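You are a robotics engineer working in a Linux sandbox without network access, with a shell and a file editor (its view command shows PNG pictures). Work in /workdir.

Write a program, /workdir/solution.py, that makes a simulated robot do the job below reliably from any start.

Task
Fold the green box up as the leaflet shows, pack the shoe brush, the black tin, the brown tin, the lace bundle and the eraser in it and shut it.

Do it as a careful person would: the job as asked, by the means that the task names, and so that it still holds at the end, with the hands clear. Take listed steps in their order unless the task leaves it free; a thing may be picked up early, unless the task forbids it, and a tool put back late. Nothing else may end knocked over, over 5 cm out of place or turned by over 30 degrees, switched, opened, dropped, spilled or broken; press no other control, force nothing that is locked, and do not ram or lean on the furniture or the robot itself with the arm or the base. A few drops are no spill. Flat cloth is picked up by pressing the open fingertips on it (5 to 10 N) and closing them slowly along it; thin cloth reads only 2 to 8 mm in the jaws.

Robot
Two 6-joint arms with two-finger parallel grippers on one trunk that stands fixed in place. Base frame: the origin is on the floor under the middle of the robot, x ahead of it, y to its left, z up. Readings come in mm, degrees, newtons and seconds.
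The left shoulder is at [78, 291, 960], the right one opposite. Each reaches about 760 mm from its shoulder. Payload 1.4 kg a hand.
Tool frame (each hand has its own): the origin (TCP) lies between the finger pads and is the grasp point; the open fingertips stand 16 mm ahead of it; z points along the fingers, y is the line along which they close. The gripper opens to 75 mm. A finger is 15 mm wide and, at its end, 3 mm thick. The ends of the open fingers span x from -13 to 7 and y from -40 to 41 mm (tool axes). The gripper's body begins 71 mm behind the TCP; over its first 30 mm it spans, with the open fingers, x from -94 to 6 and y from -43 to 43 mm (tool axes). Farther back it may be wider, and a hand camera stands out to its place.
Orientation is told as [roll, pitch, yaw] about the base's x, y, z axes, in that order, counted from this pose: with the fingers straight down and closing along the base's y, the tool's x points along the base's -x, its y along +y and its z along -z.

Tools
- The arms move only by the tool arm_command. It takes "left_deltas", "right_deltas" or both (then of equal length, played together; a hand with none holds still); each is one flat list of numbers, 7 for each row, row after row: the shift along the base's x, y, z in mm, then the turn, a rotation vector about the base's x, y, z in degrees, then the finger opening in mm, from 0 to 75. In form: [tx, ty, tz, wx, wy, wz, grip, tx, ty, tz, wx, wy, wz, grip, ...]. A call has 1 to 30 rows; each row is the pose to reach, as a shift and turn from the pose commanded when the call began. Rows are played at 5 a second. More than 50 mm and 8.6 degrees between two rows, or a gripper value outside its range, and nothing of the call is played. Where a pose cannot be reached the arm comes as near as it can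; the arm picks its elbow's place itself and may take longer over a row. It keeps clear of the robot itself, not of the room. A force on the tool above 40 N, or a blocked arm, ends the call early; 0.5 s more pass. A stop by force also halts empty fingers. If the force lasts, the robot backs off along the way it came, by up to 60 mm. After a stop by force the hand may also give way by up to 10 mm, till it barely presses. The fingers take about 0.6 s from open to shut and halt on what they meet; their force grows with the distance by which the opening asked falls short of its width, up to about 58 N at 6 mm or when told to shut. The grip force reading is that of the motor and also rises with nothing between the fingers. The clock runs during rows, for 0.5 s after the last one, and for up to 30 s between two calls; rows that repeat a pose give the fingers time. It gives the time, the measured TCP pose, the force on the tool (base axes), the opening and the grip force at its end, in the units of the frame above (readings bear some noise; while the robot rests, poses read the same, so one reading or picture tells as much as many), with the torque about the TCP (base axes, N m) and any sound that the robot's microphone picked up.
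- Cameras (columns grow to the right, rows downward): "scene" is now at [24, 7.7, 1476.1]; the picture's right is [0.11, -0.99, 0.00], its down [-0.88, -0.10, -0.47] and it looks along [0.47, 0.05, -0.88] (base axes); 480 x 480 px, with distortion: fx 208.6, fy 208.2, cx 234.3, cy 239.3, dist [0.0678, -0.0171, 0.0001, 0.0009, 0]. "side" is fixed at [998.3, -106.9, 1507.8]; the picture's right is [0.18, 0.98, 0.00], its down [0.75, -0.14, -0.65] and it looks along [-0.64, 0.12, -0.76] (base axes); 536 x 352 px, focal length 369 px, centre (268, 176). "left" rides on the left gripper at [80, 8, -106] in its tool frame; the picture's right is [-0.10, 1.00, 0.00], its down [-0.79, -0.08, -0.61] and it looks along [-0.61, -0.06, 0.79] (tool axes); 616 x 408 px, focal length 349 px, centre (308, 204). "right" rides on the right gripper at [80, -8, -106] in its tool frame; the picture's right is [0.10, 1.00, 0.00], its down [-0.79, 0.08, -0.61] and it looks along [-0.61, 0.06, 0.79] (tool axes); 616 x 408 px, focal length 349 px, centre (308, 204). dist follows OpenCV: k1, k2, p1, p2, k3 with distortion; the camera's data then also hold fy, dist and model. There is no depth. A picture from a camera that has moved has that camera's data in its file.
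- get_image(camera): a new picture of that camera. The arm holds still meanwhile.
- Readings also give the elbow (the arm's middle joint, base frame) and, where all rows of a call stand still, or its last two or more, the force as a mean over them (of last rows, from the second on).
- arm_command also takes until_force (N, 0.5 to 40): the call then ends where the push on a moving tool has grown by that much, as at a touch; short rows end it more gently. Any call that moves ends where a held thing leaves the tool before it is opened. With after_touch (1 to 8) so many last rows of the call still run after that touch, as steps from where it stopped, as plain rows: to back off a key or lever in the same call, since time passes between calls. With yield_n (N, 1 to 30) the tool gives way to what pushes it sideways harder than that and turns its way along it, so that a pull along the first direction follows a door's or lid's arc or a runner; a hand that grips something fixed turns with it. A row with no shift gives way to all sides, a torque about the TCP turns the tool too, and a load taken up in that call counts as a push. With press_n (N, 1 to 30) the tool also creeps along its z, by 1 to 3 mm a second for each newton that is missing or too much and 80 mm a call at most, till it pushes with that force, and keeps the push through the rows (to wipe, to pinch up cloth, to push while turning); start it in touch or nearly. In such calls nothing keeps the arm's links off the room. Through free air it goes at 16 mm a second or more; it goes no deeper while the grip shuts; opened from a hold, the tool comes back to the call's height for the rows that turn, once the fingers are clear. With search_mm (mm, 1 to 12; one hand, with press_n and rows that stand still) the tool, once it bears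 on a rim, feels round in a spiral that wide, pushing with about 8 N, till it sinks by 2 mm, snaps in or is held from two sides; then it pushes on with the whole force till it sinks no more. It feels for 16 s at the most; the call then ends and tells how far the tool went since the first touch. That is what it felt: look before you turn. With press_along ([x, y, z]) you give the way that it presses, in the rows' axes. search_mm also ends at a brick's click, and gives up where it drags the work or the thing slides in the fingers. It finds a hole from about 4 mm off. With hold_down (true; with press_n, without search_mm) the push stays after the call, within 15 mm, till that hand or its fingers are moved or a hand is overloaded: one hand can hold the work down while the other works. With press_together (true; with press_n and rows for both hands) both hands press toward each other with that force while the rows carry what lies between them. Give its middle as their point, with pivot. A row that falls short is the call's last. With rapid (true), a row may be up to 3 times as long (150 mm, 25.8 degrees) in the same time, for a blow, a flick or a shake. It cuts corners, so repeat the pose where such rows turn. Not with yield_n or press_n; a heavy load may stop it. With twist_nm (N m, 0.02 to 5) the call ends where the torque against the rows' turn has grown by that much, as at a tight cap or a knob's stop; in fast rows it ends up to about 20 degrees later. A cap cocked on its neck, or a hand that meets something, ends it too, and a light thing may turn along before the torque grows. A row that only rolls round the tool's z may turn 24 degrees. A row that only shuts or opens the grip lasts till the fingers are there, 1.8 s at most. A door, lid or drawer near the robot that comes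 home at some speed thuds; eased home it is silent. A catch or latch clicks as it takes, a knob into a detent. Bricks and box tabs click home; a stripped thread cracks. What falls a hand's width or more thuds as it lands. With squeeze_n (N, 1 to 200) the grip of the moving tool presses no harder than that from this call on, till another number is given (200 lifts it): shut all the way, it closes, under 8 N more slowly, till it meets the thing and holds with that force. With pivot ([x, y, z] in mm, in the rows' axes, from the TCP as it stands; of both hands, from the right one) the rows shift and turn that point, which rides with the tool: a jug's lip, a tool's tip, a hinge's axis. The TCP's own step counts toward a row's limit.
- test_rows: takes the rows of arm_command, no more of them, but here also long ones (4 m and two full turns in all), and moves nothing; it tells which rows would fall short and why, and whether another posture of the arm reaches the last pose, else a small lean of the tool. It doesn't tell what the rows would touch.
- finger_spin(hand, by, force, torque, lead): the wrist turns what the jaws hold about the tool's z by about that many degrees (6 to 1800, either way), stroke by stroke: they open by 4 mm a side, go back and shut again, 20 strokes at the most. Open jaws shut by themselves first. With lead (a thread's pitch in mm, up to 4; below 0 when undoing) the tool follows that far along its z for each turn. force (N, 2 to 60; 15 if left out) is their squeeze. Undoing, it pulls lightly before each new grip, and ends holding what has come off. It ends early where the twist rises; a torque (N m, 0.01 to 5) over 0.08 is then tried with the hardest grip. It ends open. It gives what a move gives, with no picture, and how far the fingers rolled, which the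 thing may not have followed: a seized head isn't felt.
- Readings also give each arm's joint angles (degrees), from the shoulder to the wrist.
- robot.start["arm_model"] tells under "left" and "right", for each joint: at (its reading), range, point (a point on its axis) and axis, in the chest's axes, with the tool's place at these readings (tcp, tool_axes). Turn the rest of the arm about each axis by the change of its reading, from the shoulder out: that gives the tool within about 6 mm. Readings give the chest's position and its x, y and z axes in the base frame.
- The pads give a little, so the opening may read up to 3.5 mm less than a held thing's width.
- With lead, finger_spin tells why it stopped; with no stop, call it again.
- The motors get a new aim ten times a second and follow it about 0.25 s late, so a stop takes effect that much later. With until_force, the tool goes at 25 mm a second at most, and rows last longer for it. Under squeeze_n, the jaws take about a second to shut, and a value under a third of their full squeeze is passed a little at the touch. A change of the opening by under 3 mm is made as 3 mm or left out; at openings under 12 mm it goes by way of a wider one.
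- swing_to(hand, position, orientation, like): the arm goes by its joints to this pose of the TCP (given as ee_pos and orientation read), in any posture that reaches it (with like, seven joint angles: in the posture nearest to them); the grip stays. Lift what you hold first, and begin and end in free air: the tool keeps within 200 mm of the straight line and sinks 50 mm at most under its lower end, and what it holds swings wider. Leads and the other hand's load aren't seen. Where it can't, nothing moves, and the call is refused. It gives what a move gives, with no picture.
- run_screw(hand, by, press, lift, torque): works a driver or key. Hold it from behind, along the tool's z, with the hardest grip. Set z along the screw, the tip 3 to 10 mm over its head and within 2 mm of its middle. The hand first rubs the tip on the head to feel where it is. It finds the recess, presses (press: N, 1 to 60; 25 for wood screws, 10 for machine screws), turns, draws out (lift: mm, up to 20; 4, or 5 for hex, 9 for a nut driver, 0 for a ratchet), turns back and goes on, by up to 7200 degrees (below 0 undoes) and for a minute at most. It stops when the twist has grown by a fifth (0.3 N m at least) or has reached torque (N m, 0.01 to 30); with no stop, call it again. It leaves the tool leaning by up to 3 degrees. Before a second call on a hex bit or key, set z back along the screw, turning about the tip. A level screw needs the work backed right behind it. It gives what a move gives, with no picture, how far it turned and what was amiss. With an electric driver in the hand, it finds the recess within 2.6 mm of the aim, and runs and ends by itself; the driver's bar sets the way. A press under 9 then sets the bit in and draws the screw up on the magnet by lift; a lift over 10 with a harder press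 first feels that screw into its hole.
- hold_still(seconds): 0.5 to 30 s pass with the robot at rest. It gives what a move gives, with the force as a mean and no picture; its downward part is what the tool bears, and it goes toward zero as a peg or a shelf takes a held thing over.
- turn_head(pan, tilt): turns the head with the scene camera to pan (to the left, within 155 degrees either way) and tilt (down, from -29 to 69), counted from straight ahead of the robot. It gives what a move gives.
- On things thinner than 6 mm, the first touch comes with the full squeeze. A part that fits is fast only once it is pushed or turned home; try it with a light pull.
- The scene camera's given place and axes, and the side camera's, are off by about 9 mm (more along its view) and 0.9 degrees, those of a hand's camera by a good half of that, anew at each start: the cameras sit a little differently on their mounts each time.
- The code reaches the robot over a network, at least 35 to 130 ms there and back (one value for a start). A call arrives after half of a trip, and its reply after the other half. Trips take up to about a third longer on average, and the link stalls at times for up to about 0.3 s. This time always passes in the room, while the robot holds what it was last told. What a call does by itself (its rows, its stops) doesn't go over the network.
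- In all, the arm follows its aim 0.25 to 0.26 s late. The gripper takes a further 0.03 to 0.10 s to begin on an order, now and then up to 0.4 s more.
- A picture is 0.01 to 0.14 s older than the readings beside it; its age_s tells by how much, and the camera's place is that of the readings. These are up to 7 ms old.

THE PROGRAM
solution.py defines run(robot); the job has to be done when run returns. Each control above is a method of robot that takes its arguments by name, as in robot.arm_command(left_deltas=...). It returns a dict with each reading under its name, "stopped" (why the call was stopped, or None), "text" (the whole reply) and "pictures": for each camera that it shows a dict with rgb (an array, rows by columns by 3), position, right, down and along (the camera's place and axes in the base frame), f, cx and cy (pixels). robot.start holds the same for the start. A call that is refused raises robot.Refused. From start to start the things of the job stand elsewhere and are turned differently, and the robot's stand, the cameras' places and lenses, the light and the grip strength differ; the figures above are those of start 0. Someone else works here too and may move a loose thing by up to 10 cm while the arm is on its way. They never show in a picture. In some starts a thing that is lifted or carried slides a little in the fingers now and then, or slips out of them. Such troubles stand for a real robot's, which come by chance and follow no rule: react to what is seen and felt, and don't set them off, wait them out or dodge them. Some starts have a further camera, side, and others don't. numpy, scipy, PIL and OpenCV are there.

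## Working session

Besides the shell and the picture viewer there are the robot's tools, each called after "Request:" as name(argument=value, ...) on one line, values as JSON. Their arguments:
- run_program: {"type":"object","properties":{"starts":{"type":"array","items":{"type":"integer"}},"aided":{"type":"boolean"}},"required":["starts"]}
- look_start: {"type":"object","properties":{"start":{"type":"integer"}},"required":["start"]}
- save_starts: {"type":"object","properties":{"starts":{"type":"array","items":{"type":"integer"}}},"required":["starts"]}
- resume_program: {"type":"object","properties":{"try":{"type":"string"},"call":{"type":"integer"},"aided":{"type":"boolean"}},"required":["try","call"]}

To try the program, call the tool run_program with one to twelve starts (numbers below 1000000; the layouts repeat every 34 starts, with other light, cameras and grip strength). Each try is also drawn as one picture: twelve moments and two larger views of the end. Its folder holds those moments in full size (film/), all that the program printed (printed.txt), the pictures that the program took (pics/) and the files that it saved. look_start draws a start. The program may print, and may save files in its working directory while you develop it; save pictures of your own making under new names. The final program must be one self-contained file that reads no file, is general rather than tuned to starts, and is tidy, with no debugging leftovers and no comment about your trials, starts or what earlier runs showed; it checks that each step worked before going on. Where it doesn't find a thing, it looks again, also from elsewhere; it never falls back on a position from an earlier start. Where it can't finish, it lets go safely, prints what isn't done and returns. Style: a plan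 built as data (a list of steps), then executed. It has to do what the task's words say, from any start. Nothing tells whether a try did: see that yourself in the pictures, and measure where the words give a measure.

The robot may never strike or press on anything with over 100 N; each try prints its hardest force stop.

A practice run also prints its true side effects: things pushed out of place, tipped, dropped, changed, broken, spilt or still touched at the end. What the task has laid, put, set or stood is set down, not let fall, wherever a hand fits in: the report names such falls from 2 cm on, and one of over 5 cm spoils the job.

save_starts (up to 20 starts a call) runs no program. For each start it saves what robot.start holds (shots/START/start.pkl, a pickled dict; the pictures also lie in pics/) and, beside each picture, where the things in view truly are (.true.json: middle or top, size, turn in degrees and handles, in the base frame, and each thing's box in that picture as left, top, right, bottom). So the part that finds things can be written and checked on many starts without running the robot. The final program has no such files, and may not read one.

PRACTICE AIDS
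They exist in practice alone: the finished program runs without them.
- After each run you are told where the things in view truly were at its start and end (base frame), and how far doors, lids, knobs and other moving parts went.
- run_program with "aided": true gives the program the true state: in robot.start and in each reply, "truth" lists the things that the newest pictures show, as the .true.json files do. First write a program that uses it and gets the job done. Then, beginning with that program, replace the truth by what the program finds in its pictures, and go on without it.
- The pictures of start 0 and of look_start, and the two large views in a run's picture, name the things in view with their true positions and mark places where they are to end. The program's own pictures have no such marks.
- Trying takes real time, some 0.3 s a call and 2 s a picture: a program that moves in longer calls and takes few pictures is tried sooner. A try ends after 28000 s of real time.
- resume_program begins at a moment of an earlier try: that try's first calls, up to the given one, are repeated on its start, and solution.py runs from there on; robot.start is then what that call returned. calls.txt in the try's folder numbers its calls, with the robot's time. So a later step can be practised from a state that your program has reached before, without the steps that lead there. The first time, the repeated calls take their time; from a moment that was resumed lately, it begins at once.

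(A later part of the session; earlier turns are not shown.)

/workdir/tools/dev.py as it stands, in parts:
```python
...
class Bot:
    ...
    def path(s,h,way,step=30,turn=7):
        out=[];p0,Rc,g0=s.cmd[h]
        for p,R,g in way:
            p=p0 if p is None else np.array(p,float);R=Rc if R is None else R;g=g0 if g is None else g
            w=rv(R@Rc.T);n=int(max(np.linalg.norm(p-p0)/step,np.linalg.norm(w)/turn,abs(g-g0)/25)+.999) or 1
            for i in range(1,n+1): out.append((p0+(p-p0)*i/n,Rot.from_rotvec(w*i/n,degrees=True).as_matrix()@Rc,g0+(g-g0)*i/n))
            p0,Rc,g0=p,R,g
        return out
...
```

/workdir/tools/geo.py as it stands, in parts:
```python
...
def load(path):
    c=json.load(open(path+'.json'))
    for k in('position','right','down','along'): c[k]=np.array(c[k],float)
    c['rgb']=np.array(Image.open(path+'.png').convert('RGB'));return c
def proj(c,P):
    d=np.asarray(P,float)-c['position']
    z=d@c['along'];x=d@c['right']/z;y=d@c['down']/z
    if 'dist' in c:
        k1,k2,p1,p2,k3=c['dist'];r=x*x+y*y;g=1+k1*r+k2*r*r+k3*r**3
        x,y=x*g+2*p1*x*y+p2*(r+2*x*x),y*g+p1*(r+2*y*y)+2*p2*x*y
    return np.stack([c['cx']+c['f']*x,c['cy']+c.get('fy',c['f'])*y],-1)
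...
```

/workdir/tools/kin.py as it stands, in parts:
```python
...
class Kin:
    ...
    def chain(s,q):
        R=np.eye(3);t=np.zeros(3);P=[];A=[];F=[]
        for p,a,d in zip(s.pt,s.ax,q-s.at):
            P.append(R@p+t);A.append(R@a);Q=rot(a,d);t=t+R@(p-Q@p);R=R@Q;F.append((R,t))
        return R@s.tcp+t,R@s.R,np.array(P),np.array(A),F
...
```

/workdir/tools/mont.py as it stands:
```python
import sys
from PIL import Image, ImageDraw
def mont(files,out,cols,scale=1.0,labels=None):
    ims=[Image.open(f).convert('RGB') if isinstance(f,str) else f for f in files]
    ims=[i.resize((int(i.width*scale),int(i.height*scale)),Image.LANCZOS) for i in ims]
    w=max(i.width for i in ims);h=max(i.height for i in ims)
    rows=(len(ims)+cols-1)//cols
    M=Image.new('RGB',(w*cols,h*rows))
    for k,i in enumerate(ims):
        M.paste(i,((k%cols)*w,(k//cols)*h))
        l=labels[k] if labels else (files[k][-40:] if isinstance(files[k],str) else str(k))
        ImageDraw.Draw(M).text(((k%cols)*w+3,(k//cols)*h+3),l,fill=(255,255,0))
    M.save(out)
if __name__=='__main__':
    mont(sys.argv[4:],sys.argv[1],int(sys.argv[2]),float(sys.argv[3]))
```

Request:
run_program(starts=[0,12], aided=true)

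```text
start 0: the program ran to its end; ended at 81 s after 56 calls; force stops 0; side effects: none; picture: runs/006_start0/film.png
truly, at the start (base frame, mm): green box middle [334.0, 229.0, 741.0], turned 37.0 degrees; shoe brush middle [620.0, -55.0, 760.0], turned -33.0 degrees; green box inside top [333.0, 230.0, 743.0], turned 37.0 degrees; black tin middle [635.0, 49.0, 759.0], turned -33.0 degrees; brown tin middle [710.0, -1.0, 759.0], turned -33.0 degrees; lace bundle middle [532.0, -117.0, 758.0], turned -33.0 degrees; eraser middle [614.0, -171.0, 759.0], turned -33.0 degrees; green box left side middle [232.0, 151.0, 741.0], turned to 0.0 degrees (shut 90.0, open 0.0); green box left front ear middle [304.0, 58.0, 741.0], turned to -0.0 degrees (shut 90.0, open 0.0); green box front wall middle [406.0, 135.0, 741.0], turned to -0.0 degrees (shut 90.0, open 0.0); green box wall top middle [424.0, 111.0, 741.0], turned to -0.0 degrees (shut 90.0, open 0.0); green box inner wall middle [442.0, 88.0, 741.0], turned to -0.0 degrees (shut 90.0, open 0.0); green box left back ear middle [161.0, 244.0, 741.0], turned to 0.0 degrees (shut 90.0, open 0.0); green box back wall middle [262.0, 323.0, 741.0], turned to -0.0 degrees (shut 90.0, open 0.0); green box right side middle [436.0, 307.0, 741.0], turned to 0.0 degrees (shut 90.0, open 0.0); green box right front ear middle [507.0, 213.0, 741.0], turned to -0.0 degrees (shut 90.0, open 0.0)
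truly, at the end (base frame, mm): green box middle [334.0, 229.0, 741.0], turned 37.0 degrees; shoe brush middle [620.0, -55.0, 760.0], turned -33.0 degrees; green box inside top [333.0, 230.0, 743.0], turned 37.0 degrees; black tin middle [635.0, 49.0, 759.0], turned -33.0 degrees; brown tin middle [710.0, -1.0, 759.0], turned -33.0 degrees; lace bundle middle [532.0, -117.0, 758.0], turned -33.0 degrees; eraser middle [614.0, -171.0, 759.0], turned -33.0 degrees; green box left front ear middle [304.0, 58.0, 741.0], turned to -0.0 degrees (shut 90.0, open 0.0); green box wall top middle [424.0, 111.0, 741.0], turned to -0.0 degrees (shut 90.0, open 0.0); green box front wall middle [406.0, 135.0, 741.0], turned to -0.0 degrees (shut 90.0, open 0.0); green box inner wall middle [442.0, 88.0, 741.0], turned to -0.0 degrees (shut 90.0, open 0.0); green box left side middle [232.0, 151.0, 741.0], turned to 0.0 degrees (shut 90.0, open 0.0); green box right lid wing middle [285.0, 487.0, 741.0], turned to 0.0 degrees (shut 90.0, open 0.0); green box right back ear middle [364.0, 400.0, 741.0], turned to 0.0 degrees (shut 90.0, open 0.0); green box right front ear middle [507.0, 213.0, 741.0], turned to -0.0 degrees (shut 90.0, open 0.0); green box lid middle [193.0, 412.0, 741.0], turned to 0.0 degrees (shut 90.0, open 0.0)
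truly, parts that move: green box left side turns from 90 (shut) to 0 (open) degrees: 0 at the start, 0 to 0 on the way, 0 at the end; green box left front ear turns from 90 (shut) to 0 (open) degrees: -0 at the start, -0 to -0 on the way, -0 at the end; green box front wall turns from 90 (shut) to 0 (open) degrees: -0 at the start, -0 to -0 on the way, -0 at the end; green box wall top turns from 90 (shut) to 0 (open) degrees: -0 at the start, -0 to -0 on the way, -0 at the end; green box inner wall turns from 90 (shut) to 0 (open) degrees: -0 at the start, -0 to -0 on the way, -0 at the end; green box left back ear turns from 90 (shut) to 0 (open) degrees: 0 at the start, 0 to 0 on the way, 0 at the end; green box back wall turns from 90 (shut) to 0 (open) degrees: -0 at the start, -0 to -0 on the way, -0 at the end; green box right side turns from 90 (shut) to 0 (open) degrees: 0 at the start, 0 to 0 on the way, 0 at the end
24.3] [ 26.9  45.8  82.   69.2 104.4  20.3] [-4.3 -1.5  0.7] [-1.2, 0.1, 0.4]
left [296.4 299.5 810.4] [-11.1  14.2 131.4  36.8  63.4 -47.7] [1.4 1.  1.4] [0.6, -0.6, 0.8]
left [354.7 196.9 893.8] [ 10.4  10.6 113.4  55.6  88.6  91.9] [-0.1  0.2 -0.2] [-0.6, -0.7, 0.4]
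left [295.1 268.2 844.8] [-15.2  15.  128.4  48.5  69.7  62.4] [-0.  -2.   1.7] [-0.1, 0.4, 0.7]
left [310.6 226.4 792.4] [ 10.6  -1.2 161.5  -8.5  95.8  79.9] [ 1.9 -0.3  2.2] [-0.1, -0.2, 0.4]
left [308.4 224.1 853.2] [ 14.3  17.7 114.5  59.4  99.8  70.5] [-0.8  0.   1.6] [-1.6, 0.8, 0.5]
left [358.2 254.  804.3] [  2.9  16.  129.7  20.9  88.6  39.2] [ 2.4 -1.2 -0.1] [-0.4, -0.4, 0.5]
left [360.7 274.4 867.2] [-11.2  34.   96.7  65.5  59.4  -1. ] [-0.5 -0.7  1. ] [-3.6, -1.4, 0.0]
left [390.3 171.5 879. ] [ 19.   34.8  82.8  76.7 100.5  88. ] [-0.5  0.9 -0.3] [-0.7, -0.4, -0.2]
left [263.5 254.7 879.4] [ 33.4   5.1 128.6  54.4 107.5 -37.2] [1.2 0.6 0.2] [-0.1, -0.4, 0.5]
left [294.9 253.4 864. ] [ 11.9  12.1 119.2  54.9  81.8 -39.1] [-0.6  1.   0.2] [-0.4, -0.5, 0.0]
left [370.2 227.9 799.7] [  8.6  44.7  90.1  61.4  75.4 -22.2] [-1.8 -0.7 -0.5] [-0.3, -0.2, 0.3]
left [280.2 235.4 897.6] [ 27.7  -2.6 126.4  52.9  93.7 -47.4] [ 2.7 -3.6  0.5] [0.6, 0.5, 0.7]
left [300.7 227.2 864.8] [  1.5  21.2 112.6  60.7  76.1  39. ] [ 0.9 -0.5  1.8] [2.6, 0.6, -1.2]
right [351.2  94.3 863.9] [ 55.3  29.8  98.   26.   80.1 -90. ] [-0.1  0.2  2.1] [-1.6, -1.0, 0.2]
right [337.6 166.1 856.8] [ 66.8  39.9  89.   20.8  99.7 -90.9] [-1.2 -2.7 -0.4] [-0.6, -1.5, -0.7]
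right [312.3 146.4 854.6] [ 71.5  37.1  99.2   6.8 111.9 -62.6] [ 1.1  0.3 -2.5] [0.2, 1.3, 0.0]
right [286.7 231.  791.7] [ 68.4  62.9  53.1  36.   91.  -17.4] [ 0.2 -0.6  2.9] [-0.4, -1.6, 0.2]
right [303.2 181.7 805. ] [ 75.1  65.2  54.2  50.8 116.3 -76.4] [ 0.4 -1.  -5. ] [0.3, 2.1, -0.5]
right [298.7 199.7 794.1] [ 71.1  49.1  89.2   4.8  98.2 -61.1] [-1.4  0.7 -2.9] [0.0, 1.6, -0.5]
right [297.  133.8 896.6] [56.6 57.8 38.  74.2 79.5 16.5] [-1.1  1.   0.5] [-0.5, -0.8, -0.9]
right [348.8 240.6 819.5] [59.  69.5 35.8 45.4 90.4 42.2] [-0.2 -3.8  0.9] [-0.5, -1.7, 0.6]
right [316.5  83.8 888.9] [53.  32.4 85.1 38.8 82.4  6.7] [-0.1  1.5 -1.4] [0.7, 0.6, -0.5]
right [362.4 212.1 817.8] [ 58.   67.5  38.   51.4  72.8 -65.1] [ 3.4 -1.6  3.3] [-0.3, -2.7, 0.3]
right [331.  101.1 875.1] [40.9 40.3 89.  27.1 53.  50.4] [-0.5  0.8 -4.5] [1.1, 0.0, -0.2]
right [337.   73.8 874.7] [ 48.5  38.1  78.9  45.4  69.6 -28.2] [ 0.9 -1.6 -2. ] [0.4, 0.8, -0.1]

start 12: the program ran to its end; ended at 85 s after 56 calls; force stops 0; side effects: none; picture: runs/006_start12/film.png
truly, at the start (base frame, mm): green box middle [339.0, 81.0, 741.0], turned 39.0 degrees; shoe brush middle [586.0, -159.0, 760.0], turned -49.0 degrees; green box inside top [338.0, 82.0, 743.0], turned 39.0 degrees; black tin middle [628.0, -63.0, 759.0], turned -49.0 degrees; brown tin middle [687.0, -131.0, 759.0], turned -49.0 degrees; lace bundle middle [484.0, -194.0, 758.0], turned -49.0 degrees; eraser middle [548.0, -268.0, 759.0], turned -49.0 degrees; green box left side middle [239.0, 0.0, 741.0], turned to 0.0 degrees (shut 90.0, open 0.0); green box back wall middle [264.0, 173.0, 741.0], turned to -0.0 degrees (shut 90.0, open 0.0); green box left back ear middle [165.0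, 92.0, 741.0], turned to 0.0 degrees (shut 90.0, open 0.0); green box left front ear middle [313.0, -91.0, 741.0], turned to -0.0 degrees (shut 90.0, open 0.0); green box front wall middle [413.0, -11.0, 741.0], turned to -0.0 degrees (shut 90.0, open 0.0); green box right side middle [438.0, 161.0, 741.0], turned to 0.0 degrees (shut 90.0, open 0.0); green box right back ear middle [364.0, 253.0, 741.0], turned to 0.0 degrees (shut 90.0, open 0.0); green box lid middle [193.0, 261.0, 741.0], turned to 0.0 degrees (shut 90.0, open 0.0); green box wall top middle [432.0, -34.0, 741.0], turned to -0.0 degrees (shut 90.0, open 0.0)
truly, at the end (base frame, mm): green box middle [339.0, 81.0, 741.0], turned 39.0 degrees; shoe brush middle [586.0, -159.0, 760.0], turned -49.0 degrees; green box inside top [338.0, 82.0, 743.0], turned 39.0 degrees; black tin middle [628.0, -63.0, 759.0], turned -49.0 degrees; brown tin middle [687.0, -131.0, 759.0], turned -49.0 degrees; lace bundle middle [484.0, -194.0, 758.0], turned -49.0 degrees; eraser middle [548.0, -268.0, 759.0], turned -49.0 degrees; green box left side middle [239.0, 0.0, 741.0], turned to 0.0 degrees (shut 90.0, open 0.0); green box left front ear middle [313.0, -91.0, 741.0], turned to -0.0 degrees (shut 90.0, open 0.0); green box front wall middle [413.0, -11.0, 741.0], turned to -0.0 degrees (shut 90.0, open 0.0); green box wall top middle [432.0, -34.0, 741.0], turned to -0.0 degrees (shut 90.0, open 0.0); green box inner wall middle [450.0, -57.0, 741.0], turned to -0.0 degrees (shut 90.0, open 0.0); green box left back ear middle [165.0, 92.0, 741.0], turned to 0.0 degrees (shut 90.0, open 0.0); green box back wall middle [264.0, 173.0, 741.0], turned to -0.0 degrees (shut 90.0, open 0.0); green box right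 side middle [438.0, 161.0, 741.0], turned to 0.0 degrees (shut 90.0, open 0.0); green box right front ear middle [512.0, 70.0, 741.0], turned to -0.0 degrees (shut 90.0, open 0.0)
truly, parts that move: green box left side turns from 90 (shut) to 0 (open) degrees: 0 at the start, 0 to 0 on the way, 0 at the end; green box back wall turns from 90 (shut) to 0 (open) degrees: -0 at the start, -0 to -0 on the way, -0 at the end; green box left back ear turns from 90 (shut) to 0 (open) degrees: 0 at the start, 0 to 0 on the way, 0 at the end; green box left front ear turns from 90 (shut) to 0 (open) degrees: -0 at the start, -0 to -0 on the way, -0 at the end; green box front wall turns from 90 (shut) to 0 (open) degrees: -0 at the start, -0 to -0 on the way, -0 at the end; green box right side turns from 90 (shut) to 0 (open) degrees: 0 at the start, 0 to 0 on the way, 0 at the end; green box right back ear turns from 90 (shut) to 0 (open) degrees: 0 at the start, 0 to 0 on the way, 0 at the end; green box lid turns from 90 (shut) to 0 (open) degrees: 0 at the start, 0 to 0 on the way, 0 at the end
 'list'>
left [318.4 151.8 810.4] [ 20.   23.3 118.6  37.3  63.  -39.4] [-1.5  0.6  0.8] [-0.3, 0.0, 0.4]
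left [345.4  54.5 893.8] [33.4 23.6 95.9 59.7 88.8 91.4] [-0.3  0.4  0.8] [0.0, 0.1, -0.4]
left [309.3 115.3 844.8] [ 17.7  24.9 113.6  49.7  68.1  71.9] [ 0.8 -0.9  2.4] [-1.1, -0.5, 0.1]
left [318.8  89.  792.4] [ 34.8  13.  145.2  -5.6  96.4  80.9] [-0.4  1.2 -0.4] [-0.2, 0.5, 0.8]
left [294.8  78.6 853.2] [40.5 29.7 97.  65.  99.  73.5] [-0.6  0.6  0.9] [-0.2, 0.4, 1.1]
left [365.6 111.4 804.3] [ 26.6  25.9 114.5  26.5  88.7  39.5] [ 0.7 -0.6  1.4] [0.7, -0.9, 0.6]
left [395.5 125.8 867.2] [14.3 50.1 68.3 76.7 58.9  0.9] [-0.3 -0.3  1.6] [-2.0, -0.5, 0.3]
left [264.7 115.  879.4] [ 57.6  19.5 110.9  58.2 107.  -36.7] [-0.4  0.6 -1. ] [0.3, -0.3, -0.5]
left [314.7 102.5 864. ] [ 38.   28.3  96.3  61.2  81.4 -37.1] [-0.4  0.3  1.2] [-0.7, 0.3, 0.0]
left [378.8  70.7 799.7] [ 32.   62.3  56.6  77.5  75.1 -22.4] [-1.2 -0.5 -0.5] [-1.5, 0.5, -0.4]
left [301.3  93.7 897.6] [ 48.3  15.9 105.9  55.7  93.5 -50.1] [ 0.6  0.7 -0.8] [1.0, -0.9, -1.4]
left [310.   73.6 864.8] [29.8 37.1 88.6 68.  75.2 43.9] [-0.9  0.7 -1.4] [0.5, -1.1, -0.1]
left [335.7 117.4 852.5] [ 40.2  21.8 109.   42.  101.8  -6.2] [ 0.3 -0.1 -1.4] [1.3, -1.0, -0.8]
left [302.8  58.6 800.1] [ 45.7  30.1 108.2  36.2  87.6 -18.4] [0.7 1.8 1.7] [-0.4, 0.6, 0.4]
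right [343.1 -55.3 863.9] [ 42.3   7.7 128.8  18.5  78.2 -94. ] [-0.6  0.  -0.7] [-0.3, -1.3, -0.1]
right [332.7  21.9 856.8] [ 59.9  17.5 124.4   7.8 100.6 -89.5] [-1.4 -1.6  1.2] [0.1, -0.5, 0.6]
right [390.5 114.1 810.1] [ 58.6  71.8  31.3  75.3  97.8 -83.7] [-1.  -0.4  2.5] [-2.0, -2.7, -0.1]
right [337.5   1.8 830. ] [42.  44.3 78.9 54.7 79.5 11.6] [-0.9  0.5 -2.2] [-0.6, -0.1, 0.5]
right [345.9 -34.2 870.3] [28.  43.4 79.2 62.9 55.9 11.7] [ 0.5  0.1 -1.6] [-0.5, -0.3, 0.1]
right [302.9   8.6 854.6] [ 67.   16.4 131.3  -3.1 114.5 -58.1] [ 0.1 -0.4 -0.9] [0.2, 1.2, 0.2]
right [332.7  62.8 837.1] [41.1 46.9 77.1 55.8 71.3 80.9] [-1.2 -0.3 -1.8] [0.4, -0.1, -0.4]
right [288.9  84.7 791.7] [ 61.2  35.7 105.   12.4  91.5 -15.4] [ 0.6 -1.3 -2.2] [0.6, 1.6, -0.9]
right [307.9  38.7 805. ] [ 69.5  39.3 102.6  29.1 117.1 -73. ] [-0.1  0.2  0.8] [0.4, -1.1, 0.2]
right [378.   51.6 893. ] [ 54.6  33.4  83.9  48.4  93.9 -90.5] [-1.3 -0.9 -1.1] [-1.5, -1.7, -0.7]
right [284.3  12.2 885.3] [56.  40.8 71.2 71.  96.   9.3] [0.1 2.  0.5] [1.2, 2.0, 0.5]
right [314.4  -7.9 800.4] [ 35.7  23.7 133.1  -9.5  71.6  60.8] [0.7 0.6 3.1] [1.0, -0.7, 0.7]
```

```bash
cd /workdir; cat > tools/flat.py <<'E'
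import numpy as np,cv2
from geo import proj
from scipy.spatial.transform import Rotation as Rot
from scipy.ndimage import map_coordinates
from scipy.optimize import least_squares
half=[(0,-203.3),(40,-203.3),(41,-206.3),(72,-206.3),(73,-203.3),(95.5,-203.3),(98.3,-151.5),(101.5,-145),(104.5,-148),(143,-148),(152.3,-129),(152.3,-88),(154.4,-88),(154.4,88),(152.3,88),(152.3,129),(143,148),(104.5,148),(97,150),(106,152.5),(113,157),(124,169),(132,181.5),(141.7,200),(141.7,293.5),(97,310.5),(97,317.5),(92,317.5),(80,362),(0,362)]
def samples(step=4):
    P=[];N=[];I=[]
    for sg in(1,-1):
        for k,(a,b) in enumerate(zip(half[:-1],half[1:])):
            a=np.array(a,float)*[sg,1];b=np.array(b,float)*[sg,1];L=np.linalg.norm(b-a)
            if L<12: continue
            n=np.array([b[1]-a[1],a[0]-b[0]])/L*sg
            for t in np.arange(4,L-3,step): P.append(a+(b-a)*t/L);N.append(n);I.append(k)
    return np.array(P),np.array(N),np.array(I)
CP=np.array([(s*101.5,v) for s in(1,-1) for v in range(-78,80,6)]+[(s*97,v) for s in(1,-1) for v in range(160,305,6)]+[(u,v) for v in(91.5,144.5,317.5) for u in range(-85,86,6)]+[(u,-91.5) for u in range(-30,31,6)],float)
CN=np.array([(1,0) if abs(p[0])>90 else (0,1) for p in CP],float)
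def moved(c,x,ctr):
    R=Rot.from_rotvec(x[3:]/300).as_matrix();c=dict(c)
    c['position']=R@(c['position']-ctr)+ctr+x[:3]
    for k in('right','down','along'): c[k]=R@c[k]
    return c
def fit(c,ctr,yaw,rngs=(25,15,10,6,4,3,3),coarse=True,z=743.):
    a=np.radians(yaw);A=np.array([[np.cos(a),-np.sin(a)],[np.sin(a),np.cos(a)]])
    P,N,I=samples();W=lambda p:np.concatenate([p@A.T+ctr[:2],np.full(p.shape[:-1]+(1,),z)],-1)
    f=c['rgb'].astype(np.float32)+4;g=np.log(f[...,1]/f[...,0]);lum=np.log(f[...,1])
    ctr3=np.array([ctr[0],ctr[1],z]);sm=cv2.blur(f,(3,3))
    wood=((np.log(sm[...,0]/sm[...,2])>0.25)&(sm[...,0]>70)&(sm[...,0]>sm[...,1])).astype(float)
    grn=((np.log(sm[...,1]/sm[...,0])>0.2)&(sm[...,1]>40)&(sm[...,1]>sm[...,2])).astype(float)
    lim=np.array(g.shape[::-1])-2
    at=lambda im,q:map_coordinates(im,[q[...,1],q[...,0]],order=1)
    x=np.zeros(6)
    if coarse:
        U,V=np.meshgrid(np.arange(-230,230,2.),np.arange(-280,440,2.));G=W(np.stack([U,V],-1))
        m=at(grn-wood,proj(c,G))*((G-c['position'])@c['along']>30)
        T=np.zeros(U.shape,np.float32);poly=np.array(half+[(-u,v) for u,v in half[::-1]])
        cv2.fillPoly(T,[np.int32((poly+[230,280])/2)],1);T=(2*T-1)[30:-30,30:-30]
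        s=cv2.matchTemplate(m.astype(np.float32),T,cv2.TM_CCORR);j,i=np.unravel_index(s.argmax(),s.shape)
        x[:2]=-A@np.array([i-30,j-30])*2
    for rng in rngs:
        cc=moved(c,x,ctr3);t=np.linspace(-rng-3,rng+3,int(4*rng+13))
        q=proj(cc,W(P[:,None]+N[:,None]*t[:,None]))
        ok=((W(P)-cc['position'])@cc['along']>30)
        ins=((q>1)&(q<lim)).all(2)
        v=at(g,q);d=(v[:,:-12]-v[:,12:])*(at(wood,q)[:,12:]>.5)*(at(grn,q)[:,:-12]>.5)*ins[:,12:]*ins[:,:-12]
        d=cv2.blur(d,(7,1))*(d>0)
        k=d.argmax(1);i=np.arange(len(P));ok&=d[i,k]>0.2
        seg=v[i[:,None],k[:,None]+np.arange(13)];fr=np.clip((seg-seg[:,-1:])/(seg[:,:1]-seg[:,-1:]+1e-9),0,1).sum(1)-.5
        te=t[k]+fr*(t[1]-t[0])
        PP,NN,TE,II=P[ok],N[ok],te[ok],I[ok]
        if rng<=6:
            t=np.linspace(-8,8,33);T=np.stack([-CN[:,1],CN[:,0]],1)
            q=proj(cc,W(CP[:,None,None]+CN[:,None,None]*t[:,None,None]+T[:,None,None]*np.arange(-3,4.)[:,None]))
            o=(at(grn,q).min((1,2))>.9)&((W(CP)-cc['position'])@cc['along']>30)
            v=cv2.GaussianBlur(at(lum,q).mean(2),(9,1),2.5,sigmaY=.01);d=(v[:,:-16]+v[:,16:])/2-v[:,8:-8];k=d[:,1:-1].argmax(1)+1;i=np.arange(len(CP))
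            o&=d[i,k]>.03;tc=t[8+k]+.25*(d[i,k+1]-d[i,k-1])/np.maximum(2*d[i,k]-d[i,k+1]-d[i,k-1],1e-3)
            PP,NN,TE,II=np.r_[PP,CP[o]],np.r_[NN,CN[o]],np.r_[TE,tc[o]],np.r_[II,100+np.round(abs(CP[o]*CN[o]).sum(1))]
        if len(PP)<30: return None
        e=proj(cc,W(PP+NN*TE[:,None]));T=np.stack([-NN[:,1],NN[:,0]],1)
        tt=(proj(cc,W(PP+T))-proj(cc,W(PP)));n=np.stack([tt[:,1],-tt[:,0]],1);n/=np.linalg.norm(n,axis=1)[:,None]
        r=least_squares(lambda x:np.r_[((proj(moved(c,x,ctr3),W(PP))-e)*n).sum(1),x/30],x,loss='soft_l1',f_scale=rng/6);x=r.x
    return dict(cam=moved(c,x,ctr3),n=len(PP),med=np.median(abs(r.fun[:-6])),x=x,P=W(PP),e=e,nn=n,te=TE,I=II,sd=np.sqrt(np.diag(np.linalg.inv(r.jac.T@r.jac)))*.5)
E
cat > tools/cal1.py <<'E'
import sys;sys.path.insert(0,'/workdir/tools')
from flat import *;from kin import *;import pickle,glob,collections
np.set_printoptions(precision=1,suppress=True,linewidth=200)
acc=collections.defaultdict(list)
for run in sys.argv[1:]:
    out=[]
    for f in sorted(glob.glob(run+'/p0*.pkl')):
        r=pickle.load(open(f,'rb'));h=r['cam']
        if h=='scene':continue
        b=[t for t in r['truth'] if t['name']=='green box'][0];c=r['pic']
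        F=fit(c,np.array(b['centre']),b['yaw'])
        if F is None: print('none');continue
        k=F['cam'];M=lambda c:np.stack([c['right'],c['down'],c['along']],1);dR=M(k)@M(c).T
        p=np.array(r[h+'_ee_pos']);R=ori(r[h+'_orientation'])
        print(h[0],F['n'],round(F['med'],2),'tcp',k['position']+dR@(p-c['position'])-p,'rot',rv(dR),'tool',R.T@rv(dR),'sd',F['sd'].max().round(1))
        if F['med']<.5:
            for i,t in zip(F['I'],F['te']): acc[i].append(t)
        out.append((h,np.array(r[h+'_joint angles'])[J],p,R,{k:v for k,v in c.items() if k!='rgb'},F))
    pickle.dump(out,open(run+'/fits.pkl','wb'))
print({int(k):round(float(np.median(v)),1) for k,v in sorted(acc.items())})
E
python3 tools/cal1.py runs/006_start0 runs/006_start12
```

```text
l 121 0.14 tcp [ 7.7 -4.9 -2.3] rot [ 0.2 -3.8 -1.9] tool [-1.  -4.1  0.4] sd 0.5
l 168 0.18 tcp [6.7 0.6 1.2] rot [ 2.8 -2.2 -0.9] tool [-3.1  0.3  2. ] sd 0.3
l 246 0.18 tcp [1.7 6.  0.6] rot [ 2.1 -3.  -0.6] tool [ 2.6 -2.5  0.6] sd 0.4
l 124 0.27 tcp [-0.2 10.  -7.1] rot [ 3.3 -2.3 -1.3] tool [ 1.  -3.7  1.7] sd 0.4
l 168 0.23 tcp [2.2 7.6 7.1] rot [ 1.4 -3.1  0.2] tool [ 2.5 -2.3  0.4] sd 0.4
l 193 0.2 tcp [ 6.4  4.  -0.7] rot [ 1.9 -3.8 -0.9] tool [ 2.1 -3.8 -0.2] sd 0.3
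l 127 0.23 tcp [6.3 3.7 3.7] rot [ 2.3 -2.9 -0.3] tool [-0.1 -3.6  0.9] sd 0.4
l 140 0.17 tcp [ 5.   4.  -9.1] rot [ 2.5 -2.6 -1.9] tool [-2.4 -2.   2.6] sd 0.4
l 259 0.2 tcp [3.9 1.3 0.4] rot [ 1.5 -3.8 -1.2] tool [ 3.  -2.9 -0.1] sd 0.3
l 185 0.27 tcp [  5.3 -10.4   0.9] rot [ 0.3 -4.  -1. ] tool [-4.  -1.  -0.3] sd 0.4
l 182 0.15 tcp [ 8.1 -5.3  0.6] rot [ 1.8 -3.3 -1.2] tool [-3.7 -0.5  1.3] sd 0.3
l 98 0.39 tcp [ 8.  -4.2 -5.2] rot [ 1.9 -3.3 -2. ] tool [-3.7 -1.3  1.9] sd 0.4
l 174 0.2 tcp [ 3.7 -8.   3.8] rot [ 0.4 -3.7 -0.5] tool [-3.7 -0.6  0.4] sd 0.5
l 136 0.23 tcp [ 5.4  6.9 -7.6] rot [ 2.2 -3.3 -1.8] tool [-0.2 -3.9  1.9] sd 0.4
r 212 0.26 tcp [ 7.7 -9.4 -6.9] rot [-1.   0.8  2. ] tool [-1.6 -1.  -1.5] sd 0.8
r 219 0.25 tcp [ 6.7 -4.3 -7.7] rot [-2.3  0.7  1.5] tool [-2.1 -0.6 -1.8] sd 0.3
r 103 0.26 tcp [-42.7 -27.6  -4.3] rot [-2.2 -5.7 -4.9] tool [3.3 7.2 0.1] sd 1.0
r 70 0.51 tcp [-23.9 -70.   -4.9] rot [ 0.9 -2.9 -1.5] tool [ 3.3 -1.   0.2] sd 1.3
r 50 0.17 tcp [ 6.1 -5.7  1.5] rot [-0.1 -1.1  0.8] tool [ 0.8  0.8 -0.8] sd 1.1
r 82 0.13 tcp [-14.3 -70.9  11.2] rot [-2.3 -1.2 -0.4] tool [-0.6  2.3 -1. ] sd 3.4
r 325 0.23 tcp [ 1.  -7.7 -4.8] rot [-1.   0.7  1.4] tool [ 0.2  1.5 -1.1] sd 0.2
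r 163 0.23 tcp [  2.6 -10.  -10.3] rot [-1.9  0.1  1.1] tool [ 1.3  1.  -1.4] sd 0.4
r 314 0.2 tcp [ 0.8 -7.4 -6. ] rot [-1.2  0.4  1.5] tool [-0.   1.5 -1.3] sd 0.2
r 225 0.16 tcp [ 7.5 -7.5 -8.5] rot [-1.3  0.7  1.2] tool [-1.7  0.4 -0.6] sd 0.2
r 247 0.24 tcp [-2.5 -3.9 -4. ] rot [-0.8 -0.1  0.8] tool [ 1.   0.4 -0.5] sd 0.3
r 303 0.17 tcp [ 2.9 -7.9 -5.3] rot [-0.7  0.6  1. ] tool [-0.9  0.9 -0.5] sd 0.2
l 205 0.21 tcp [-0.8  8.2 -3.8] rot [ 2.   3.7 -0.5] tool [ 2.1  3.4 -1.5] sd 0.3
l 229 0.29 tcp [ 3.   7.8 -6.3] rot [ 2.9  2.5 -0.1] tool [-3.6 -1.1  0. ] sd 0.5
l 186 0.26 tcp [ 2.3  0.2 -2.1] rot [ 1.8  3.2 -0.2] tool [-3.4  0.3 -1.3] sd 0.5
l 125 0.21 tcp [  5.4   8.9 -14.4] rot [2.9 2.9 0. ] tool [-4.  -0.   0.8] sd 0.4
l 222 0.2 tcp [ 4.5 10.3 -2.1] rot [3.1 2.2 0. ] tool [-3.8  0.2  0.4] sd 0.3
l 95 0.38 tcp [ -67.9 -103.3   19.1] rot [20.3  1.8 22.3] tool [-23.5  -6.  -18.1] sd 1.4
l 168 0.21 tcp [-1.1  3.9  1.1] rot [ 0.9  3.6 -0.5] tool [-0.2  3.4 -1.5] sd 0.4
l 186 0.29 tcp [14.2 20.6  0.9] rot [ 3.6  2.1 -0.1] tool [2.2 3.3 1.2] sd 0.4
l 169 0.31 tcp [ 5.1 15.3 -0.8] rot [ 2.9  3.  -0.7] tool [ 2.1  3.7 -0. ] sd 0.4
l 122 0.23 tcp [ 2.7 12.7  2. ] rot [ 2.4  3.5 -0.6] tool [ 1.3  4.  -0.6] sd 0.4
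l 175 0.36 tcp [ 8.3 20.3 -4.7] rot [ 3.5  2.6 -0. ] tool [3.  3.1 0.3] sd 0.4
l 218 0.38 tcp [1.6 6.3 1.2] rot [ 2.3  2.9 -0.4] tool [-3.   2.1 -0.7] sd 0.4
l 170 0.2 tcp [ 3.1 17.5 -4.4] rot [3.1 3.2 0.1] tool [0.2 4.4 0.8] sd 0.3
l 123 0.33 tcp [ 6.6 19.3 -3.5] rot [ 3.7  2.9 -0.1] tool [ 1.   4.6 -0. ] sd 0.4
r 294 0.26 tcp [-0.9 -1.5 -1.1] rot [-0.6 -0.1  2.2] tool [-0.7 -0.6 -2.1] sd 0.3
r 172 0.31 tcp [ 0.8 -2.4 -3.2] rot [-1.7  0.1  2.1] tool [-1.1 -0.4 -2.4] sd 0.4
r 177 0.15 tcp [-0.1 -2.9 -4.8] rot [-0.7  1.5  2.1] tool [-1.2 -0.8 -2.2] sd 0.3
r 206 0.27 tcp [-0.3 -0.3 -0.1] rot [0.9 0.5 2. ] tool [-1.   0.4 -2. ] sd 0.2
r 281 0.21 tcp [2.1 0.4 2.3] rot [ 2.  -0.7  1.4] tool [-1.4 -0.2 -2.1] sd 0.2
r 238 0.19 tcp [ 1.8 -3.4 -5.5] rot [-1.7  0.4  2.1] tool [-1.2 -0.4 -2.4] sd 0.3
r 186 0.18 tcp [2.2 0.3 0.5] rot [1.1 0.  1.7] tool [-0.3  0.8 -1.8] sd 0.3
r 163 0.22 tcp [ 1.4 -3.5 -4. ] rot [-0.6  0.4  2.4] tool [-1.3  0.4 -2.2] sd 0.4
r 157 0.32 tcp [ 3.1 -5.3 -4.5] rot [-1.7  1.4  1.5] tool [-1.5 -0.6 -2.2] sd 0.3
r 195 0.21 tcp [-0.4 -1.8 -3.1] rot [-1.   0.8  2.1] tool [-1.1 -0.6 -2.1] sd 0.4
r 295 0.23 tcp [-0.4 -0.2 -1.7] rot [0.4 1.4 1.9] tool [-1.2  0.4 -2. ] sd 0.2
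r 158 0.19 tcp [-0.1  0.1  1.7] rot [ 0.3 -1.   2.1] tool [-0.7  0.6 -2.2] sd 0.3
{0: -0.1, 2: -0.2, 4: -0.2, 5: 0.1, 8: 0.4, 9: -0.1, 10: 0.2, 12: -0.0, 14: 0.1, 15: -0.5, 16: -0.5, 20: 0.3, 21: 0.2, 22: 0.3, 23: -0.0, 24: -0.5, 27: -0.1, 28: -0.3, 192: -0.1, 197: -0.1, 202: -0.1, 244: 0.6, 418: -0.3}
```

```bash
cd /workdir; cat > tools/cal2.py <<'E'
import sys;sys.path.insert(0,'/workdir/tools')
from flat import *;from kin import *;import pickle
np.set_printoptions(precision=1,suppress=True,linewidth=200)
M=lambda c:np.stack([c['right'],c['down'],c['along']],1)
def torque(K,q):
    p,R,P,A,F=K.chain(q)
    ms=[(1.5,1,(P[1]+P[2])/2),(1.0,2,(P[2]+P[3])/2),(.5,3,P[4]),(.4,4,P[5]),(.7,5,p+R@[-40,0,-100])]
    return np.array([sum(np.cross((c-P[j])/1000,[0,0,-9.8*m])@A[j] for m,k,c in ms if k>=j) for j in range(6)])
for run,s in(('runs/006_start0',0),('runs/006_start12',12)):
    st=pickle.load(open(f'shots/{s}/start.pkl','rb'));D=pickle.load(open(run+'/fits.pkl','rb'))
    for h in('left','right'):
        K=Kin(st,h);d=[x for x in D if x[0]==h and x[5]['n']>100 and np.abs(x[5]['x'][:3]).max()<50 and not(h=='right' and x[5]['n']==103)]
        T=[torque(K,x[1]) for x in d]
        for mode in('off','off+geo','off+flex','off+flex+lash','all'):
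            def res(x,raw=False):
                out=[]
                for (h_,q,p,R,c,F),t in zip(d,T):
                    dq=x[:6].copy()
                    if 'flex' in mode or mode=='all': dq+=x[15:21]*t
                    if 'lash' in mode or mode=='all': dq+=x[21:27]*np.tanh(t*10)
                    p0,Ra=K.fk(q);p1,Rb=K.fk(q+dq);dR=Rb@Ra.T
                    pt=p+p1-p0+np.r_[x[12:14],0]+(x[27:30] if 'geo' in mode or mode=='all' else 0);Rt=dR@R
                    cp=pt+Rt@(R.T@(c['position']-p)+x[6:9]);cR=Rt@Rot.from_rotvec(x[9:12],degrees=True).as_matrix()@R.T@M(c)
                    k=F['cam'];tc=M(c).T@(p-c['position'])
                    out.append(np.r_[cp+cR@tc-k['position']-M(k)@tc,rv(cR@M(k).T)*3])
                if raw: return np.array(out)
                return np.r_[np.ravel(out),x[:6]/3,x[6:9]/4,x[9:12]/.6,x[12:15]*2,x[15:21]*2,x[21:27],x[27:30]/5]
            r=least_squares(res,np.zeros(30));e=res(r.x,True)
            print(s,h,len(d),mode,'rms',np.sqrt((e**2).mean(0)),'off',r.x[:6],'mount',r.x[6:12],'flex',r.x[15:21]*10,'lash',r.x[21:27],r.x[27:])
E
python3 tools/cal2.py
```

```text
0 left 13 off rms [1.4 0.9 1.2 0.6 0.7 0.8] off [ 1.4 -1.1  2.  -3.6  2.4  0.4] mount [-6.2  0.9 -3.7  0.1 -0.3 -0.1] flex [0. 0. 0. 0. 0. 0.] lash [0. 0. 0. 0. 0. 0.] [0. 0. 0.]
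0 left 13 off+geo rms [0.5 0.8 0.7 0.6 0.6 0.8] off [ 1.3 -0.3  0.3 -2.9  2.4  0.4] mount [-6.1  0.7 -1.5  0.  -0.2 -0.1] flex [ 0. -0. -0. -0.  0.  0.] lash [ 0.  0.  0.  0. -0.  0.] [-7.6  1.3  0.2]
0 left 13 off+flex rms [1.  0.9 0.9 0.8 0.7 0.8] off [ 1.4 -2.2  1.5 -3.4  2.4  0.5] mount [-6.4  1.  -2.7  0.1 -0.2 -0.1] flex [-0.   1.2  1.1  3.3  6.7  0.4] lash [0. 0. 0. 0. 0. 0.] [0. 0. 0.]
0 left 13 off+flex+lash rms [0.9 0.9 0.8 0.9 0.7 0.7] off [ 1.4 -2.2  1.5 -3.2  2.4  0.5] mount [-6.4  1.1 -2.1  0.1 -0.2 -0.1] flex [-0.   1.4  0.5  1.5  0.7  0.3] lash [-0.  -0.2  0.2  0.1  0.3  1. ] [0. 0. 0.]
0 left 13 all rms [0.4 0.7 0.6 0.6 0.3 0.7] off [ 1.3 -0.8  0.2 -2.6  2.4  0.4] mount [-6.2  0.8 -0.5  0.  -0.2 -0.1] flex [-0.   0.6 -0.   1.6 -0.6  0.2] lash [ 0.  -0.1  0.   0.2  0.   0.7] [-7.5  1.1 -0.1]
0 right 8 off rms [1.3 1.6 0.6 0.6 0.4 0.7] off [-0.8  0.9 -0.8  1.7 -0.5 -2.1] mount [ 3.7  0.4  1.4  0.  -0.3 -0.1] flex [0. 0. 0. 0. 0. 0.] lash [0. 0. 0. 0. 0. 0.] [0. 0. 0.]
0 right 8 off+geo rms [1.  1.5 0.5 0.5 0.2 0.6] off [-0.9  0.9  0.   1.1 -0.5 -2.2] mount [ 4.3  0.3  0.6  0.1 -0.4 -0.1] flex [-0.  0. -0. -0. -0. -0.] lash [ 0.  0. -0.  0. -0.  0.] [1.1 3.2 3. ]
0 right 8 off+flex rms [1.3 1.6 0.5 0.6 0.4 0.7] off [-0.8  0.6  0.2  1.5 -0.5 -2.1] mount [ 3.8  0.4  2.1  0.  -0.3 -0.1] flex [-0.   0.3 -1.8  4.5  0.7 -0.1] lash [0. 0. 0. 0. 0. 0.] [0. 0. 0.]
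0 right 8 off+flex+lash rms [1.1 1.5 0.5 0.6 0.6 0.7] off [-0.9  0.3  0.2  1.3 -0.6 -2.1] mount [ 3.7  0.4  2.7  0.  -0.3 -0.1] flex [ 0.   0.3 -1.7  4.9 -1.7 -0. ] lash [-0.   0.   0.   0.1  0.3 -0.1] [0. 0. 0.]
0 right 8 all rms [1.  1.5 0.4 0.5 0.4 0.7] off [-0.9  0.   0.4  1.  -0.6 -2.2] mount [ 4.2  0.3  1.5  0.  -0.4 -0.1] flex [-0.   0.4 -0.4  1.9 -1.5  0. ] lash [0.  0.  0.  0.1 0.3 0. ] [1.6 3.4 1.6]
12 left 13 off rms [2.6 3.3 1.4 1.2 1.2 0.8] off [-1.6  1.8 -2.9  5.   0.9 -1.6] mount [ 3.8 -1.   6.5  0.3  0.2  0.1] flex [0. 0. 0. 0. 0. 0.] lash [0. 0. 0. 0. 0. 0.] [0. 0. 0.]
12 left 13 off+geo rms [0.9 0.9 0.7 0.6 0.6 0.7] off [-0.3 -0.2  0.8  3.5  0.8 -0.5] mount [ 4.4 -0.3  4.1  0.4 -0.   0. ] flex [ 0. -0.  0.  0.  0.  0.] lash [ 0. -0. -0. -0. -0.  0.] [19.  -2.4 -0.7]
12 left 13 off+flex rms [1.8 2.6 1.3 1.9 1.4 0.9] off [-1.5  3.  -3.6  5.2  1.  -1.4] mount [ 4.1 -0.6  7.6  0.4  0.3  0.1] flex [  0.   -1.2   0.2   9.8 -10.5  -0. ] lash [0. 0. 0. 0. 0. 0.] [0. 0. 0.]
12 left 13 off+flex+lash rms [1.7 2.6 1.4 2.  1.4 0.9] off [-1.5  2.9 -2.9  5.2  1.  -1.4] mount [ 4.1 -0.6  7.3  0.3  0.3  0.1] flex [ 0.  -1.3 -0.5  4.7 -4.9  0. ] lash [-0.   0.3 -0.3  0.2 -0.2  0.1] [0. 0. 0.]
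12 left 13 all rms [0.6 0.7 0.6 0.6 0.4 0.5] off [-0.3 -0.9  0.3  4.   0.8 -0.4] mount [ 4.4 -0.2  5.4  0.4  0.   0. ] flex [-0.   0.6  0.3  4.3 -0.3  0.3] lash [-0.  -0.1  0.   0.1  0.   1.1] [19.2 -2.3 -1.6]
12 right 12 off rms [1.  1.  1.  0.5 0.5 0.3] off [-0.6  0.3 -0.   0.2 -0.9 -2.5] mount [ 0.3  2.2  0.1 -0.5 -0.  -0.2] flex [0. 0. 0. 0. 0. 0.] lash [0. 0. 0. 0. 0. 0.] [0. 0. 0.]
12 right 12 off+geo rms [1.  0.8 1.1 0.5 0.6 0.3] off [-0.5  0.3  0.4 -0.2 -0.9 -2.4] mount [ 0.1  2.2  1.  -0.5 -0.  -0.2] flex [-0. -0.  0.  0.  0. -0.] lash [ 0.  0.  0. -0. -0. -0.] [1.5 0.6 2.8]
12 right 12 off+flex rms [0.9 1.  1.  0.6 0.5 0.3] off [-0.6 -0.5  0.2  0.2 -0.9 -2.5] mount [ 0.1  2.2  1.3 -0.4 -0.  -0.2] flex [ 0.   0.5 -0.4  4.  -1.2  0.1] lash [0. 0. 0. 0. 0. 0.] [0. 0. 0.]
12 right 12 off+flex+lash rms [0.8 1.  1.  0.5 0.4 0.3] off [-0.6 -0.4  0.2 -0.  -1.  -2.5] mount [ 0.2  2.1  1.2 -0.4 -0.  -0.2] flex [-0.   0.5 -0.4  3.  -1.2  0. ] lash [-0.  -0.   0.   0.3  0.   0. ] [0. 0. 0.]
12 right 12 all rms [0.8 0.8 1.  0.4 0.5 0.3] off [-0.5 -1.   0.7 -0.1 -0.9 -2.4] mount [ 0.1  2.1  1.  -0.5  0.  -0.2] flex [ 0.   0.8 -0.5  2.  -0.8  0. ] lash [-0.  -0.1  0.1  0.3  0.1  0.1] [ 2.4  1.3 -0.6]
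```

```bash
cd /workdir; python3 - <<'E'
import sys;sys.path.insert(0,'tools')
import pickle,glob,numpy as np
from PIL import Image
from mont import mont
L=[]
for run in('runs/006_start0','runs/006_start12'):
    R=[pickle.load(open(f,'rb')) for f in sorted(glob.glob(run+'/p0*.pkl'))]
    for h in('left','right'):
        im=np.max([r['pic']['rgb'] for r in R if r['cam']==h and r[h+'_grip_width']>70],0)
        L.append(Image.fromarray(im[110:300,130:490]).point(lambda v:int(255*(v/255)**0.7)))
        print([r[h+'_grip_width'] for r in R if r['cam']==h][:4])
mont(L,'v/a.png',2,2)
im=Image.open('runs/004_start0/pics/007_right.png').rotate(180).crop((290,150,470,300)).point(lambda v:int(255*(v/255)**0.5))
im2=Image.open('runs/004_start0/pics/011_right.png').rotate(180).crop((235,150,415,300)).point(lambda v:int(255*(v/255)**0.5))
mont([im,im2],'v/b.png',2,3.5)
E
```

```text
[0.0, 74.8, 0.0, 74.9]
[0.0, 75.0, 0.0, 75.0]
[0.0, 75.1, 0.0, 75.1]
[0.0, 74.8, 0.0, 75.1]
```

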